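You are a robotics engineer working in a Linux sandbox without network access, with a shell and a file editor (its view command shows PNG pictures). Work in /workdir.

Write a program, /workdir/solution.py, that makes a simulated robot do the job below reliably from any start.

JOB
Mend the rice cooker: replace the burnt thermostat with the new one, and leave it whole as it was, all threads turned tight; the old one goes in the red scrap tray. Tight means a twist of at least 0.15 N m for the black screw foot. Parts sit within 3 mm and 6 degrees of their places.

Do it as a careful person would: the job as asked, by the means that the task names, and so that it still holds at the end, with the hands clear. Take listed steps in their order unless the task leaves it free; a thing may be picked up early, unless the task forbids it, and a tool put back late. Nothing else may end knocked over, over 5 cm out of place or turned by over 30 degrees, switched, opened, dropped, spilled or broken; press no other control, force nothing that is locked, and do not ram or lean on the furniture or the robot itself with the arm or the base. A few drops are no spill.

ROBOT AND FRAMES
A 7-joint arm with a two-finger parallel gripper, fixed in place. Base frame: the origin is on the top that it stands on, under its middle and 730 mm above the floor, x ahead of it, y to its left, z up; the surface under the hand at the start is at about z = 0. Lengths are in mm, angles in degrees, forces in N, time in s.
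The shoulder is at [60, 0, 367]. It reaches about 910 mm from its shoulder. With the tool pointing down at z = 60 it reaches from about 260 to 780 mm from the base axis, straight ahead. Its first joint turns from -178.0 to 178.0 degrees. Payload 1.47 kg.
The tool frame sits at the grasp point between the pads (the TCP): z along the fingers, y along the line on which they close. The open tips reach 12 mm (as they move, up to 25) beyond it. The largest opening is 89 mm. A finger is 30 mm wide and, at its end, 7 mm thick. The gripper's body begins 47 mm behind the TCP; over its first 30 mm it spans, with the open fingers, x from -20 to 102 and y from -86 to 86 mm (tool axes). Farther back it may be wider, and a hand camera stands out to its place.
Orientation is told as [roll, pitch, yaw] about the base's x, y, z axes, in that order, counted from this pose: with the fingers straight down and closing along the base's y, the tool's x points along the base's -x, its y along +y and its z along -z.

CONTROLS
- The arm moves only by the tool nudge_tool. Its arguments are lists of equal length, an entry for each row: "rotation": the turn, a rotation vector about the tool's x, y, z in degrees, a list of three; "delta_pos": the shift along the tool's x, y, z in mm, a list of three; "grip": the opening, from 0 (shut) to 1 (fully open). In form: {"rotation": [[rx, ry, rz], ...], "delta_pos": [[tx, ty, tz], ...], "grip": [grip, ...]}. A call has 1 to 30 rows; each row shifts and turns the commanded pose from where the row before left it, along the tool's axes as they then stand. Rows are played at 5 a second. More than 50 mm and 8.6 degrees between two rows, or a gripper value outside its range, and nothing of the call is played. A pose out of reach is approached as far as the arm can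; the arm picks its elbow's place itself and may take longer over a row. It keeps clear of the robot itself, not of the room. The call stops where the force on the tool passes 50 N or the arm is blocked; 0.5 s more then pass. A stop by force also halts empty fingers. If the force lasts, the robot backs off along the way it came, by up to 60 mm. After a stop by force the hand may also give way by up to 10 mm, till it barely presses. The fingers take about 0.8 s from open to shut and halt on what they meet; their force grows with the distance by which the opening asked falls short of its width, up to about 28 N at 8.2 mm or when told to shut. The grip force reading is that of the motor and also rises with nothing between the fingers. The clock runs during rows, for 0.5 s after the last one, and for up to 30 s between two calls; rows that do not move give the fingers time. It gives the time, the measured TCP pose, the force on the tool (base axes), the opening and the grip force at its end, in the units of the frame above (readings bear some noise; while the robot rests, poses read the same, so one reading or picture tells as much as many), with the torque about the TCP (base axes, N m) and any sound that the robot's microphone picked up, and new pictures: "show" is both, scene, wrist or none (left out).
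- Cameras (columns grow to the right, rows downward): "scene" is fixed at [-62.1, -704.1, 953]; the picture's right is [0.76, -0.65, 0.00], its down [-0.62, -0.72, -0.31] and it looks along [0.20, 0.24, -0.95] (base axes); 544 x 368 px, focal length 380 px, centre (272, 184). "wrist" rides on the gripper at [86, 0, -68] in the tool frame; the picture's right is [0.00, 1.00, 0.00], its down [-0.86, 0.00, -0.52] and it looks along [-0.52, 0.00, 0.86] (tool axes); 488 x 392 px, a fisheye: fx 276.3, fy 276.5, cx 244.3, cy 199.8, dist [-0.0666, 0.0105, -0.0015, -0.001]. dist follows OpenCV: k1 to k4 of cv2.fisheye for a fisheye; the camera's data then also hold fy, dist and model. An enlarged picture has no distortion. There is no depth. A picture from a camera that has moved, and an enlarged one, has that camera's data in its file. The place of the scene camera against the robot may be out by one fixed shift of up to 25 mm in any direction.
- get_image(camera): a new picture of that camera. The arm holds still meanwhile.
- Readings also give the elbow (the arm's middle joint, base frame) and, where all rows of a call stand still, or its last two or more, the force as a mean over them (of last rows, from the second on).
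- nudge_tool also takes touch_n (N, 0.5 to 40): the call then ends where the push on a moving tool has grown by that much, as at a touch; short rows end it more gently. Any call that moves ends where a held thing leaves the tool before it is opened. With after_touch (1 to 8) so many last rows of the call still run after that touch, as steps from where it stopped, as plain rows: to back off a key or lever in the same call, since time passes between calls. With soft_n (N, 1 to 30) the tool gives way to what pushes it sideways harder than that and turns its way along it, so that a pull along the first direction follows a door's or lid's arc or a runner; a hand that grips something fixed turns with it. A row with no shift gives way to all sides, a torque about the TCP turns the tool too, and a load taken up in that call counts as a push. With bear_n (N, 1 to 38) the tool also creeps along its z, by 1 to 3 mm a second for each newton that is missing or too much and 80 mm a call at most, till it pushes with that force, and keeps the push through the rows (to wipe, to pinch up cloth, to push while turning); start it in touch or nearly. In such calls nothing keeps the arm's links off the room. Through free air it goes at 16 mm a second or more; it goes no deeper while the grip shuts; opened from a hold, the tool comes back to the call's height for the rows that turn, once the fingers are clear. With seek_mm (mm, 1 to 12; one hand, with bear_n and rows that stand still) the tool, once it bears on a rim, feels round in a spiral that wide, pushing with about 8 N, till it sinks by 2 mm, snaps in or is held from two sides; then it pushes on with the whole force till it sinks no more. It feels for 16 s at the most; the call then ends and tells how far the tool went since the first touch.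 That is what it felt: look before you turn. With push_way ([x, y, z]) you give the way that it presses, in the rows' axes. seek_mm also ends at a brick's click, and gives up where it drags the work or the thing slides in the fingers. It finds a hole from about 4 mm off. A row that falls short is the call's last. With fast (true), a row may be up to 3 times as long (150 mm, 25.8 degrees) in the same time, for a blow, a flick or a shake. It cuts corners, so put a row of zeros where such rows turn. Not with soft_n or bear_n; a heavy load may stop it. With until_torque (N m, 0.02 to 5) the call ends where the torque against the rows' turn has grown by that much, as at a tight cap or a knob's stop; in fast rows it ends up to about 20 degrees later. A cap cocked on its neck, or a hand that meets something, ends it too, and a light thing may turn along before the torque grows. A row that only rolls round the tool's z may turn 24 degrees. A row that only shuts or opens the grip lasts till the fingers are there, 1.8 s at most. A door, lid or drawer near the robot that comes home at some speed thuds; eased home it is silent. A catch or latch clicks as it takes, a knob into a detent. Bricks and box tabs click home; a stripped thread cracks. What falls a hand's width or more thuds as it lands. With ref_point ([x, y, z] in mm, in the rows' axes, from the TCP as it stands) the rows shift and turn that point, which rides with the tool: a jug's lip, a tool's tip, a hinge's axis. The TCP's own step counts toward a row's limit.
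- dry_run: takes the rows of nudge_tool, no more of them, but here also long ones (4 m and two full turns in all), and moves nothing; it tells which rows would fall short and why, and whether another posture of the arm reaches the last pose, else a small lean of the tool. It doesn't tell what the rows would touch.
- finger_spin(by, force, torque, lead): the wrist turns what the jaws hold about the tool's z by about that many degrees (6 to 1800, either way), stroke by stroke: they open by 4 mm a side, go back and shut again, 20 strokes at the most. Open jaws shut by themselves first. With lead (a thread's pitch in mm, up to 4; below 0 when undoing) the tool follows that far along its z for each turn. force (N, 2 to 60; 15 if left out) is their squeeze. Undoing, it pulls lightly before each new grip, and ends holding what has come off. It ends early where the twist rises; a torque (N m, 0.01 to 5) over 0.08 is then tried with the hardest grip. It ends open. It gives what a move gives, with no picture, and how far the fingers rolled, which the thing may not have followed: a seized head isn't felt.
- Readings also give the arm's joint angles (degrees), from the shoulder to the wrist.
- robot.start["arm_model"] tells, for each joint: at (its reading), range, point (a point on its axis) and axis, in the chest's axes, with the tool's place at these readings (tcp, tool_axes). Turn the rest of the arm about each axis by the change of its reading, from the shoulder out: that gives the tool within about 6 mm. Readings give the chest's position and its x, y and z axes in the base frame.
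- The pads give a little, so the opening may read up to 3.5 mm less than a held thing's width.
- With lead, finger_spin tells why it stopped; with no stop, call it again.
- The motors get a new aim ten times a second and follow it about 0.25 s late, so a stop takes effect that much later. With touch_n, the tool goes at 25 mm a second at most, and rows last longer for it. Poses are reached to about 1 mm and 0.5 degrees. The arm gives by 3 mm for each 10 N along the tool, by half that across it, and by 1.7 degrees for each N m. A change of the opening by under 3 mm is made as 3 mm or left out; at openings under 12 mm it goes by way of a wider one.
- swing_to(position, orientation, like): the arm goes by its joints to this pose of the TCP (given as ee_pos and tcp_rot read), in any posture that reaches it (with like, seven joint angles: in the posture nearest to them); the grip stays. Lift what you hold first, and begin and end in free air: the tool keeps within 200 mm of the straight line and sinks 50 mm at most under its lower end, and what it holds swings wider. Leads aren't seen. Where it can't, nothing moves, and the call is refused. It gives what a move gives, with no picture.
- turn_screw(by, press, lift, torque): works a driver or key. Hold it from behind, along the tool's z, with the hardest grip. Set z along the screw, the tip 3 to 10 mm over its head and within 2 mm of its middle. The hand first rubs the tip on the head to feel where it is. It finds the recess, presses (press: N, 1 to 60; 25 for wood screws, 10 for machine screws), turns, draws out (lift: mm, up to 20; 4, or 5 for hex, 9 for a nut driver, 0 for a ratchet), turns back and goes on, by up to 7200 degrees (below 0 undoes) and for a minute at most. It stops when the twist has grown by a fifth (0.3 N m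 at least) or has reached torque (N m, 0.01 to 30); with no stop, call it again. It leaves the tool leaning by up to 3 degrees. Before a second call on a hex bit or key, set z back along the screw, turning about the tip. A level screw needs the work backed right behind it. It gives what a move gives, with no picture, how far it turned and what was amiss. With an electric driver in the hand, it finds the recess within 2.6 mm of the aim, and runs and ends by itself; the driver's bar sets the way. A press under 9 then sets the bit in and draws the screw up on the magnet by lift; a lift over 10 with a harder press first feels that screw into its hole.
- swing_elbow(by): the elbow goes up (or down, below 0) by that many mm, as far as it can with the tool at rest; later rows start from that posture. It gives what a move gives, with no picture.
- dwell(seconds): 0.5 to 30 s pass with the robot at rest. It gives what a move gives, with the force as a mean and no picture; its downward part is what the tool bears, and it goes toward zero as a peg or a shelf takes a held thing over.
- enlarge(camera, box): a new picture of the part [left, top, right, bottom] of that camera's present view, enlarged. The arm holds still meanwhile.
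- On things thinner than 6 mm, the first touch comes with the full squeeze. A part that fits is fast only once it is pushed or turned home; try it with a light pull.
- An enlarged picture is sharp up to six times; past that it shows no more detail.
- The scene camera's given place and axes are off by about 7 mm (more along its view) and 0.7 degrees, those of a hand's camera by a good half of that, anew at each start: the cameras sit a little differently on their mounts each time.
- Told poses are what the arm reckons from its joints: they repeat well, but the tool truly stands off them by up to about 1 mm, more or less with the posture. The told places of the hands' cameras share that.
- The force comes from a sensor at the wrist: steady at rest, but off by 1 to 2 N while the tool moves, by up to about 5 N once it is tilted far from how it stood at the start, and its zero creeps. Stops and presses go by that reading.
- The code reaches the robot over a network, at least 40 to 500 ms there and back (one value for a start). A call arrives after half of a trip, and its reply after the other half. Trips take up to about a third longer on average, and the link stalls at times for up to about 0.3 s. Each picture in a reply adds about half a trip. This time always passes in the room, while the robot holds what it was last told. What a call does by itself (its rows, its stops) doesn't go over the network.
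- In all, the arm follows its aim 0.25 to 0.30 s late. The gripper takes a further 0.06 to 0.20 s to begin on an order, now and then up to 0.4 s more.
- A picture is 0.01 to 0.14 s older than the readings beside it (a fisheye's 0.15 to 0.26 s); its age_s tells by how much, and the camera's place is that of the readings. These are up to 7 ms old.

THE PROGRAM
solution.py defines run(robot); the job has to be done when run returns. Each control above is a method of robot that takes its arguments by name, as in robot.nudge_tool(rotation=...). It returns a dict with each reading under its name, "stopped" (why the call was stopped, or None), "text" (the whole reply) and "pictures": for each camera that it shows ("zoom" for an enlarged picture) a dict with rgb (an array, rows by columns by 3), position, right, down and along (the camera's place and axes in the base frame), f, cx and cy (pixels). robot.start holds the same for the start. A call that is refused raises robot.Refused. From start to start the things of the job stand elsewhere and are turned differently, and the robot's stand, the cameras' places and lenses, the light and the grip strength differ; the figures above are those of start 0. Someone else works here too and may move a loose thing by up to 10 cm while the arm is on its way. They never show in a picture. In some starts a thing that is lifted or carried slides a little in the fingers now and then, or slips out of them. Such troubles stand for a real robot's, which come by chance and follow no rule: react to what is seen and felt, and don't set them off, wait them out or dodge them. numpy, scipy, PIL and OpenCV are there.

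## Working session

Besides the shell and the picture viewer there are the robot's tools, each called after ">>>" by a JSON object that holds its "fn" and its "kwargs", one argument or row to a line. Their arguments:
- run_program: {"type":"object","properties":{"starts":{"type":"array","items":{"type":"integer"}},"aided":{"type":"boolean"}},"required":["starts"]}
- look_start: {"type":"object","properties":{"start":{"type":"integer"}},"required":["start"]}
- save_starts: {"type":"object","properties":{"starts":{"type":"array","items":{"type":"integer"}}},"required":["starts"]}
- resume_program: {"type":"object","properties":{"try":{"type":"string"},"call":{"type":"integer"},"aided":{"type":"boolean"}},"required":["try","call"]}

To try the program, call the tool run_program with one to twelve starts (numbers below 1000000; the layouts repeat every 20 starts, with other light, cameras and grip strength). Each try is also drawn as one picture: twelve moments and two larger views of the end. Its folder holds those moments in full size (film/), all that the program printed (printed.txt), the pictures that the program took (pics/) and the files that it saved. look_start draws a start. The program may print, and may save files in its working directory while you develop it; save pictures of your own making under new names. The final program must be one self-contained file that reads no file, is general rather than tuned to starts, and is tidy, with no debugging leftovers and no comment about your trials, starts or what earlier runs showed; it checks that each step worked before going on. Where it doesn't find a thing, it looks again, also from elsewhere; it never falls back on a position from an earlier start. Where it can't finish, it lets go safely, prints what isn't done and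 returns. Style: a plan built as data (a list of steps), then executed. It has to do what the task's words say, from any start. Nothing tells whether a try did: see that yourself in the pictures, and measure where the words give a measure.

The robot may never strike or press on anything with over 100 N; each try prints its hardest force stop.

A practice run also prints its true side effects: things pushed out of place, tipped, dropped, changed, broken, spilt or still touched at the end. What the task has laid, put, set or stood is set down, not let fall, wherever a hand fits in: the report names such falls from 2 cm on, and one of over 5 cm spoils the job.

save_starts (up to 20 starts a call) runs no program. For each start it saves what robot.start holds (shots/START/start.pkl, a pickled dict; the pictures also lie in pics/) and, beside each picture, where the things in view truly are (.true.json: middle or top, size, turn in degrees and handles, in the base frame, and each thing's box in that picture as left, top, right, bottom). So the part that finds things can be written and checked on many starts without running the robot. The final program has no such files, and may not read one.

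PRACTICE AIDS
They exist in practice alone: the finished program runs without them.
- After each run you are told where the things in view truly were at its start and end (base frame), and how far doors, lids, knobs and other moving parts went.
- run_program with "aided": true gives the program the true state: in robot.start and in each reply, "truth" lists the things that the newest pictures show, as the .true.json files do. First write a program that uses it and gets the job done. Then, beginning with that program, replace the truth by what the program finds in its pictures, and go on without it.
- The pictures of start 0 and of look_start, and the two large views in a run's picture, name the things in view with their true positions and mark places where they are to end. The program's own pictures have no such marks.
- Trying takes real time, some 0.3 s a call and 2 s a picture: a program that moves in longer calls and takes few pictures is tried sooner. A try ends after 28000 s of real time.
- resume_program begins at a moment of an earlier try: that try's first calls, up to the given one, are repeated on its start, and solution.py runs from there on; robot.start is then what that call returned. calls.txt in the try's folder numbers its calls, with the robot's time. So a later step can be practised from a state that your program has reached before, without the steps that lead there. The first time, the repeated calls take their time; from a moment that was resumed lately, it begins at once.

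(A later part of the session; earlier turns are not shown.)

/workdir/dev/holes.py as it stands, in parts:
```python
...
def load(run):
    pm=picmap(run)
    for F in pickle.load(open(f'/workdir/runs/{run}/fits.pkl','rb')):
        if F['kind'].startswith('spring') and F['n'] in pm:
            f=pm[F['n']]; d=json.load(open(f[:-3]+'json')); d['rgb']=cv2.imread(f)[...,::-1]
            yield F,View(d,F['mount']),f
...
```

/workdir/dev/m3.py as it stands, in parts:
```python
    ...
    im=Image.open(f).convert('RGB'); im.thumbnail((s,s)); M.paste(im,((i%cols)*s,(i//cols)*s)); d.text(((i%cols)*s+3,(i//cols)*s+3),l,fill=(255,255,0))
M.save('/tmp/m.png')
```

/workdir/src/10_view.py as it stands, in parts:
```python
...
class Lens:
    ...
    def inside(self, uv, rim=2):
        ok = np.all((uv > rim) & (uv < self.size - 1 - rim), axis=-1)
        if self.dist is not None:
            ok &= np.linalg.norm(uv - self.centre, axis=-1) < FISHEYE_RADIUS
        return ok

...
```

View /workdir/runs/065_start269/film.png

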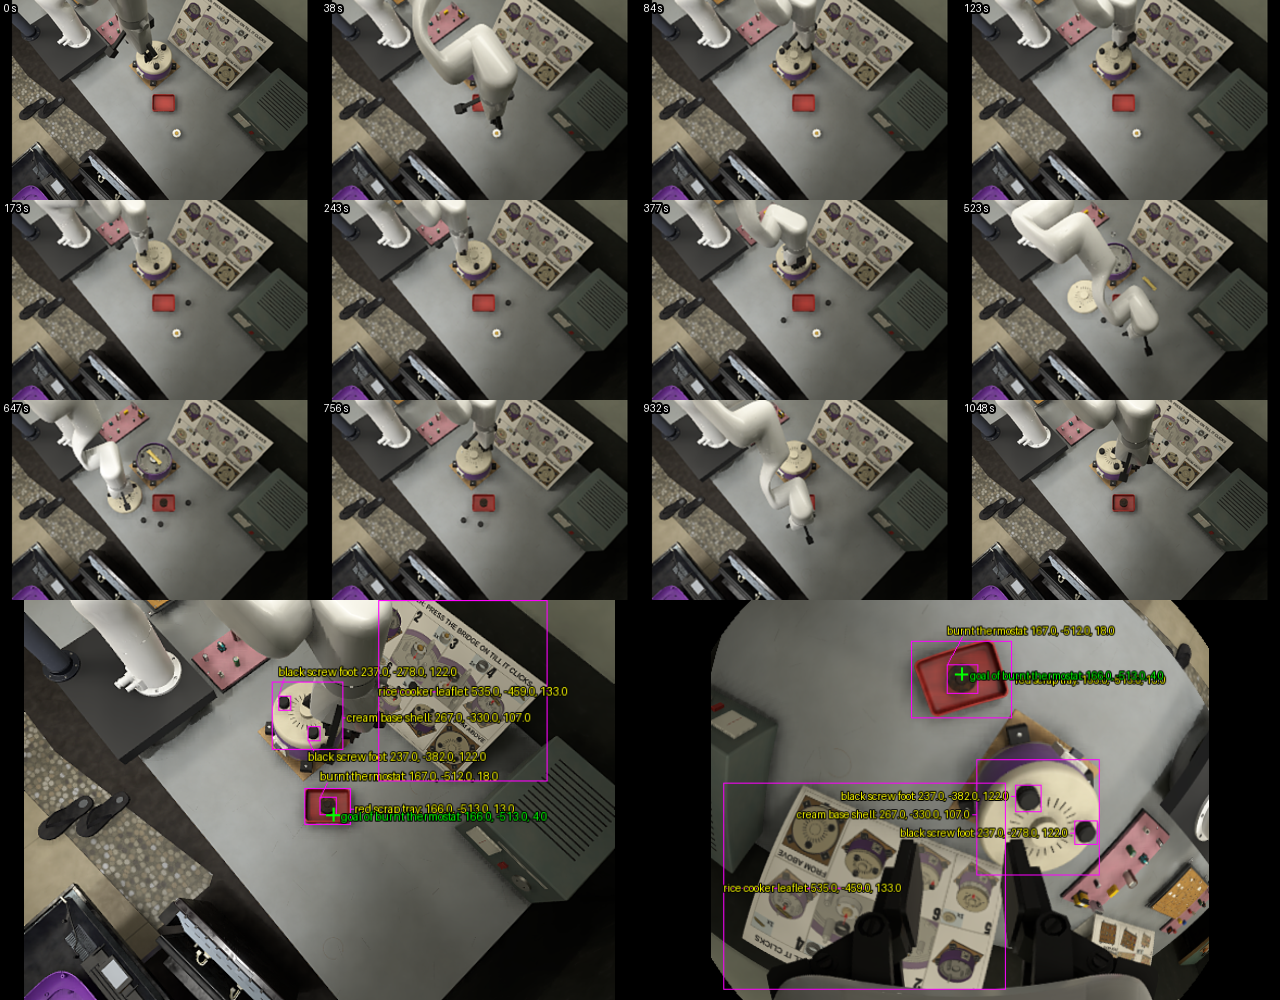

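View /workdir/runs/065_start264/film.png

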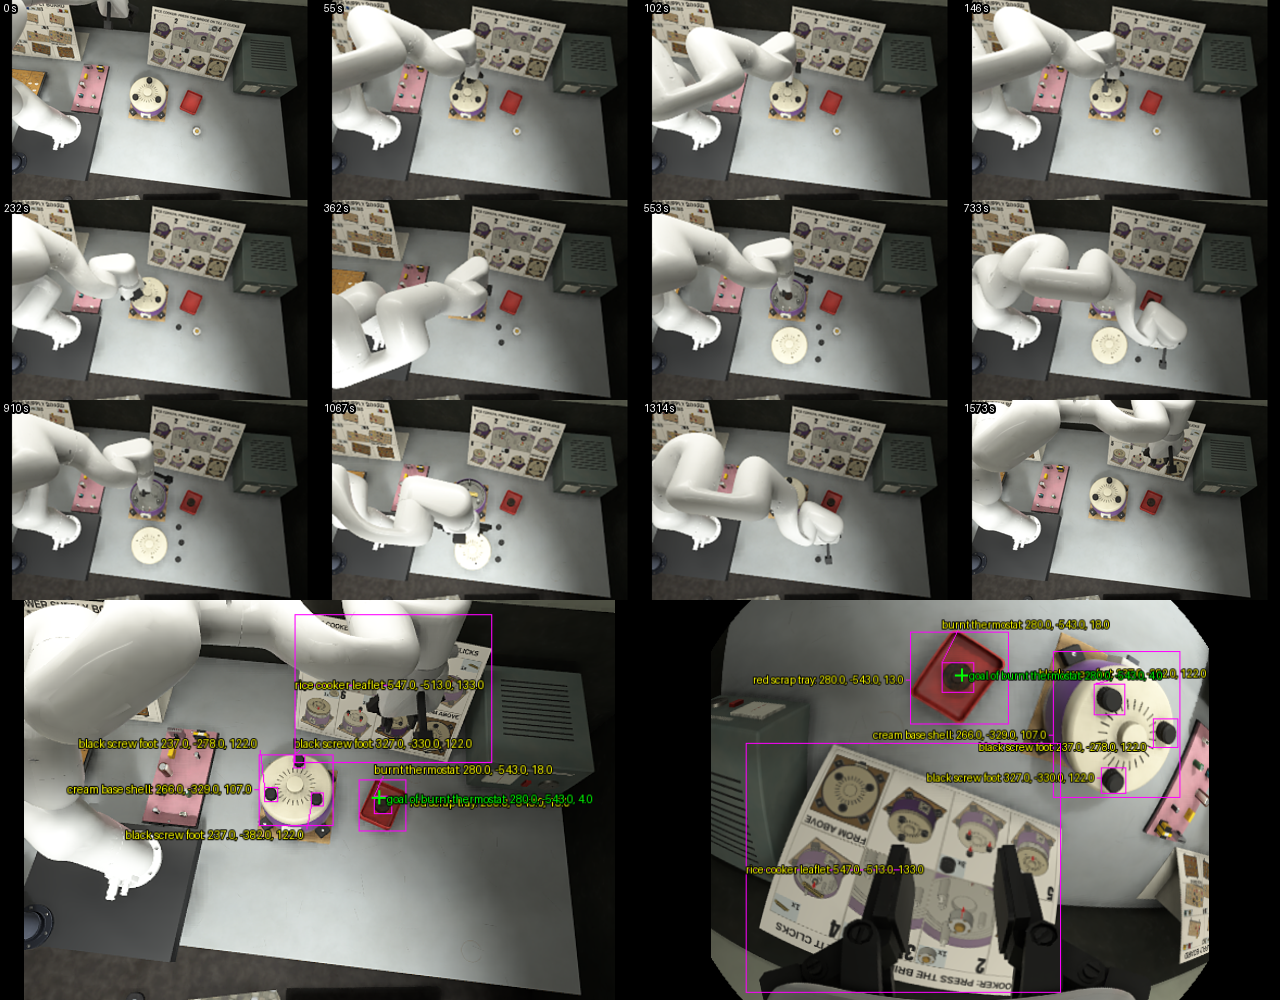

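```bash
cd /workdir && cmp solution.py runs/065_start270/solution.py && echo same; ls runs/065_start264/pics | sed -n 1,6p; cat runs/065_start264/pics/$(ls runs/065_start264/pics | grep json | sed -n 40p) | head -c 600; cat dev/check.py | head -30
```

```text
same
000_scene.json
000_scene.png
000_wrist.json
000_wrist.png
002_wrist.json
002_wrist.png
{"position": [280.0, -572.5, 257.5], "right": [-1.0, -0.0041, -0.0004], "down": [-0.0037, 0.8574, 0.5146], "along": [-0.0018, 0.5146, -0.8574], "f": 503.1, "cx": 256.3, "cy": 505.5, "age_s": 0.238}import re,glob,sys,numpy as np
for f in sorted(glob.glob(f'/workdir/runs/{sys.argv[1]}*/log.txt')):
    L=open(f).read(); 
    tq=[max(float(x) for x in re.findall(r'Tz(\S+)',seg)) for seg in re.split(r' > screw_on',L)[1:]]
    fz=max(np.linalg.norm([float(x) for x in m.split()]) for m in re.findall(r' F\[(.*?)\]',L))
    seeks=[re.findall(r"> insert \['(.*?)'",L[:m.start()])[-1] for m in re.finditer('seek_mm',L)]
    seat=[(round(float(np.hypot(float(a),float(b))),1),round(float(c),1)) for a,b,c in re.findall(r'SEATED True \[(\S+) (\S+) (\S+)\]',L)]
    print(f.split('/')[-2][-3:],'Tz',tq,'Fmax',round(fz),'snap',L.count('snap'),'seeks',seeks,'studs',re.findall(r'STUD .* share (\S+)',L),'worst seat',max(s[0] for s in seat),max(abs(s[1]) for s in seat),len(seat))
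```

```bash
cd /workdir && python - <<'EOF'
import glob,json,cv2,numpy as np
C={259:(493,-186),260:(217,-380),261:(480,217),262:(267,-230),263:(493,-115),264:(267,-330),265:(217,-280),266:(267,-380),267:(217,-380),268:(217,-280),269:(267,-330),270:(480,217)}
def proj(d,p):
    q=np.array([d['right'],d['down'],d['along']])@(np.array(p)-d['position'])
    return np.array([d['cx'],d['cy']])+d['f']*q[:2]/q[2], d['f']/q[2]
tiles=[]
for s,c in C.items():
    seq=[]
    for f in sorted(glob.glob(f'runs/065_start{s}/pics/*zoom.json')):
        d=json.load(open(f)); im=cv2.imread(f[:-4]+'png')
        uv,sc=proj(d,(*c,100)); h,w=im.shape[:2]
        if np.hypot(*(uv-[w/2,h/2]))<0.15*w and 100<w/sc<260:
            pts=[proj(d,(c[0]+50*np.cos(a),c[1]+50*np.sin(a),100))[0] for a in np.linspace(0,6.28,24)]
            v=np.median([im[int(np.clip(p[1],0,h-1)),int(np.clip(p[0],0,w-1))].astype(float) for p in pts],0)
            seq.append((f,im,np.log(v[2]/v[0]),v.mean()))
    closed=seq[-1]
    opened=[x for x in seq if x[2]<closed[2]-0.1 and x[3]<0.85*closed[3]]
    for x in [opened[-1]]+([closed] if s==269 else []):
        t=cv2.resize(x[1],(280,280)); cv2.putText(t,f"{s} {x[0].split('/')[-1][:3]}",(4,16),0,0.55,(0,255,0),2); tiles.append(t)
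tiles+= [np.zeros_like(tiles[0])]*(-len(tiles)%5)
cv2.imwrite('/tmp/m.png',np.vstack([np.hstack(tiles[i:i+5]) for i in range(0,len(tiles),5)]))
EOF
```

```text
Traceback (most recent call last):
  File "<stdin>", line 18, in <module>
IndexError: list index out of range
```

View /tmp/m.png

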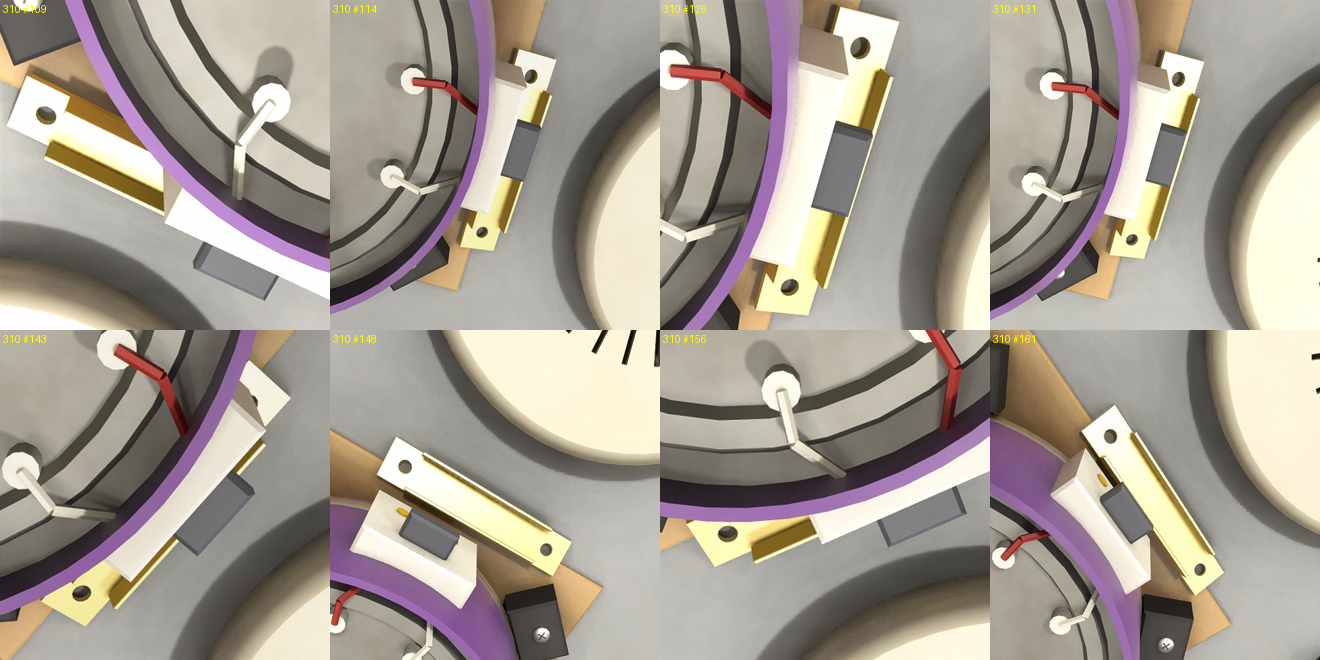

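```bash
cd /workdir && python - <<'EOF'
import glob,json,cv2,numpy as np
C={259:(493,-186),260:(217,-380),261:(480,217),262:(267,-230),263:(493,-115),264:(267,-330),265:(217,-280),266:(267,-380),267:(217,-380),268:(217,-280),269:(267,-330),270:(480,217)}
def proj(d,p):
    q=np.array([d['right'],d['down'],d['along']])@(np.array(p)-d['position'])
    return np.array([d['cx'],d['cy']])+d['f']*q[:2]/q[2], d['f']/q[2]
tiles=[]
for s,c in C.items():
    seq=[]
    for f in sorted(glob.glob(f'runs/065_start{s}/pics/*.json'),key=lambda f:int(f.split('/')[-1].split('_')[0])):
        d=json.load(open(f))
        if 'scene' in f or d.get('model')=='fisheye': continue
        im=cv2.imread(f[:-4]+'png')
        uv,sc=proj(d,(*c,100)); h,w=im.shape[:2]
        if np.hypot(*(uv-[w/2,h/2]))<0.25*w and 80<w/sc<300:
            pts=[proj(d,(c[0]+55*np.cos(a),c[1]+55*np.sin(a),100))[0] for a in np.linspace(0,6.28,24)]
            v=np.median([im[int(np.clip(p[1],0,h-1)),int(np.clip(p[0],0,w-1))].astype(float) for p in pts],0)
            seq.append((f,im,v.mean()))
    closed=seq[-1]
    opened=[x for x in seq if x[2]<0.72*closed[2]]
    print(s,len(seq),len(opened))
    for x in opened[-1:]+([closed] if s==269 else []):
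        t=cv2.resize(x[1],(280,280)); cv2.putText(t,f"{s} {x[0].split('/')[-1][:3]}",(4,16),0,0.55,(0,255,0),2); tiles.append(t)
tiles+= [np.zeros_like(tiles[0])]*(-len(tiles)%5)
cv2.imwrite('/tmp/inside.png',np.vstack([np.hstack(tiles[i:i+5]) for i in range(0,len(tiles),5)]))
EOF
```

```text
259 37 10
260 35 17
261 37 16
262 36 16
263 31 7
264 46 4
265 36 2
266 33 16
267 36 13
268 34 3
269 35 15
270 37 16
```

View /tmp/inside.png

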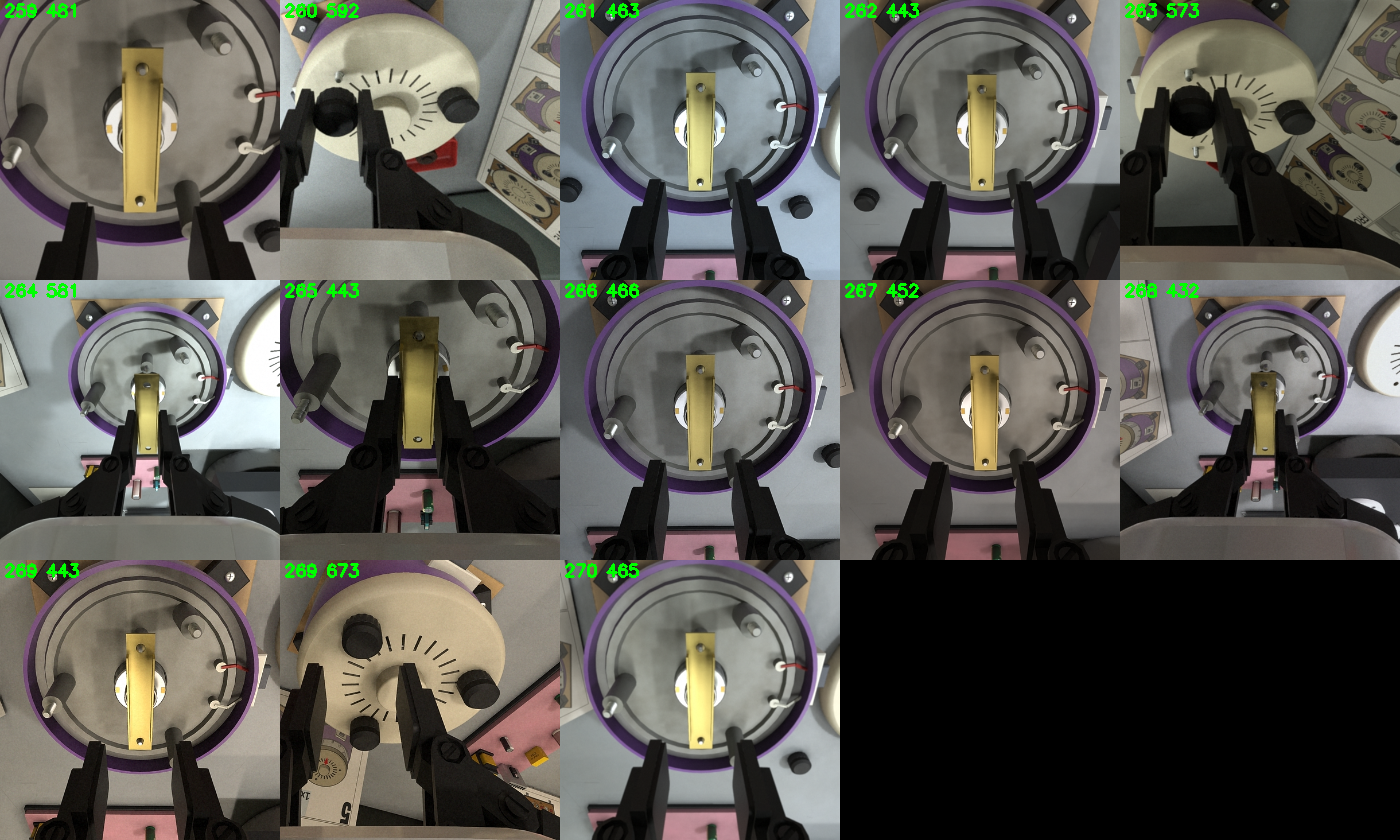

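```bash
cd /workdir && python - <<'EOF'
import glob,json,cv2,numpy as np
C={260:(217,-380),263:(493,-115),264:(267,-330),265:(217,-280),268:(217,-280)}
def proj(d,p):
    q=np.array([d['right'],d['down'],d['along']])@(np.array(p)-d['position'])
    return np.array([d['cx'],d['cy']])+d['f']*q[:2]/q[2], d['f']/q[2]
tiles=[]
for s,c in C.items():
    seq=[]
    for f in sorted(glob.glob(f'runs/065_start{s}/pics/*.json'),key=lambda f:int(f.split('/')[-1].split('_')[0])):
        d=json.load(open(f))
        if 'scene' in f or d.get('model')=='fisheye': continue
        im=cv2.imread(f[:-4]+'png')
        uv,sc=proj(d,(*c,100)); h,w=im.shape[:2]
        if np.hypot(*(uv-[w/2,h/2]))<0.2*w and 80<w/sc<300:
            pts=[proj(d,(c[0]+84.5*np.cos(a),c[1]+84.5*np.sin(a),86))[0] for a in np.linspace(0,6.28,48)]
            v=np.array([im[int(np.clip(p[1],0,h-1)),int(np.clip(p[0],0,w-1))].astype(float) for p in pts])
            if ((v[:,0]>1.2*v[:,1])&(v[:,2]>1.08*v[:,1])).mean()>0.3: seq.append((f,im))
    x=seq[-1]
    t=cv2.resize(x[1],(280,280)); cv2.putText(t,f"{s} {x[0].split('/')[-1][:3]}",(4,16),0,0.55,(0,255,0),2); tiles.append(t)
cv2.imwrite('/tmp/inside2.png',np.hstack(tiles))
EOF
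cmp solution.py /tmp/solution_v13.py && echo final-unchanged
```

```text
final-unchanged
```

View /tmp/inside2.png

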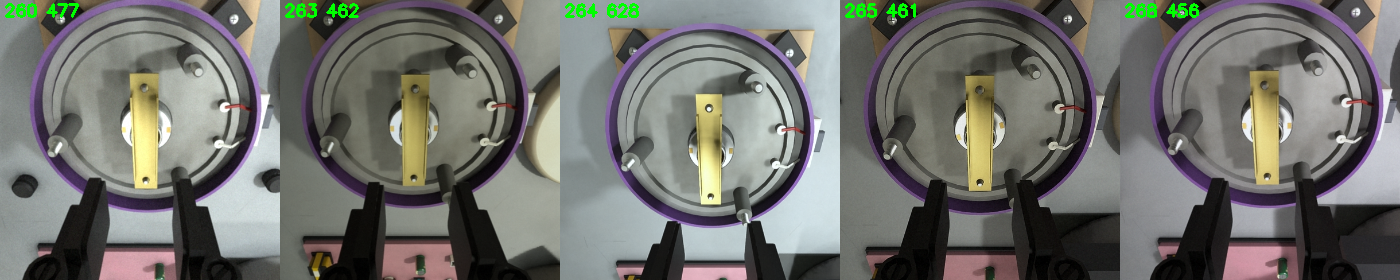

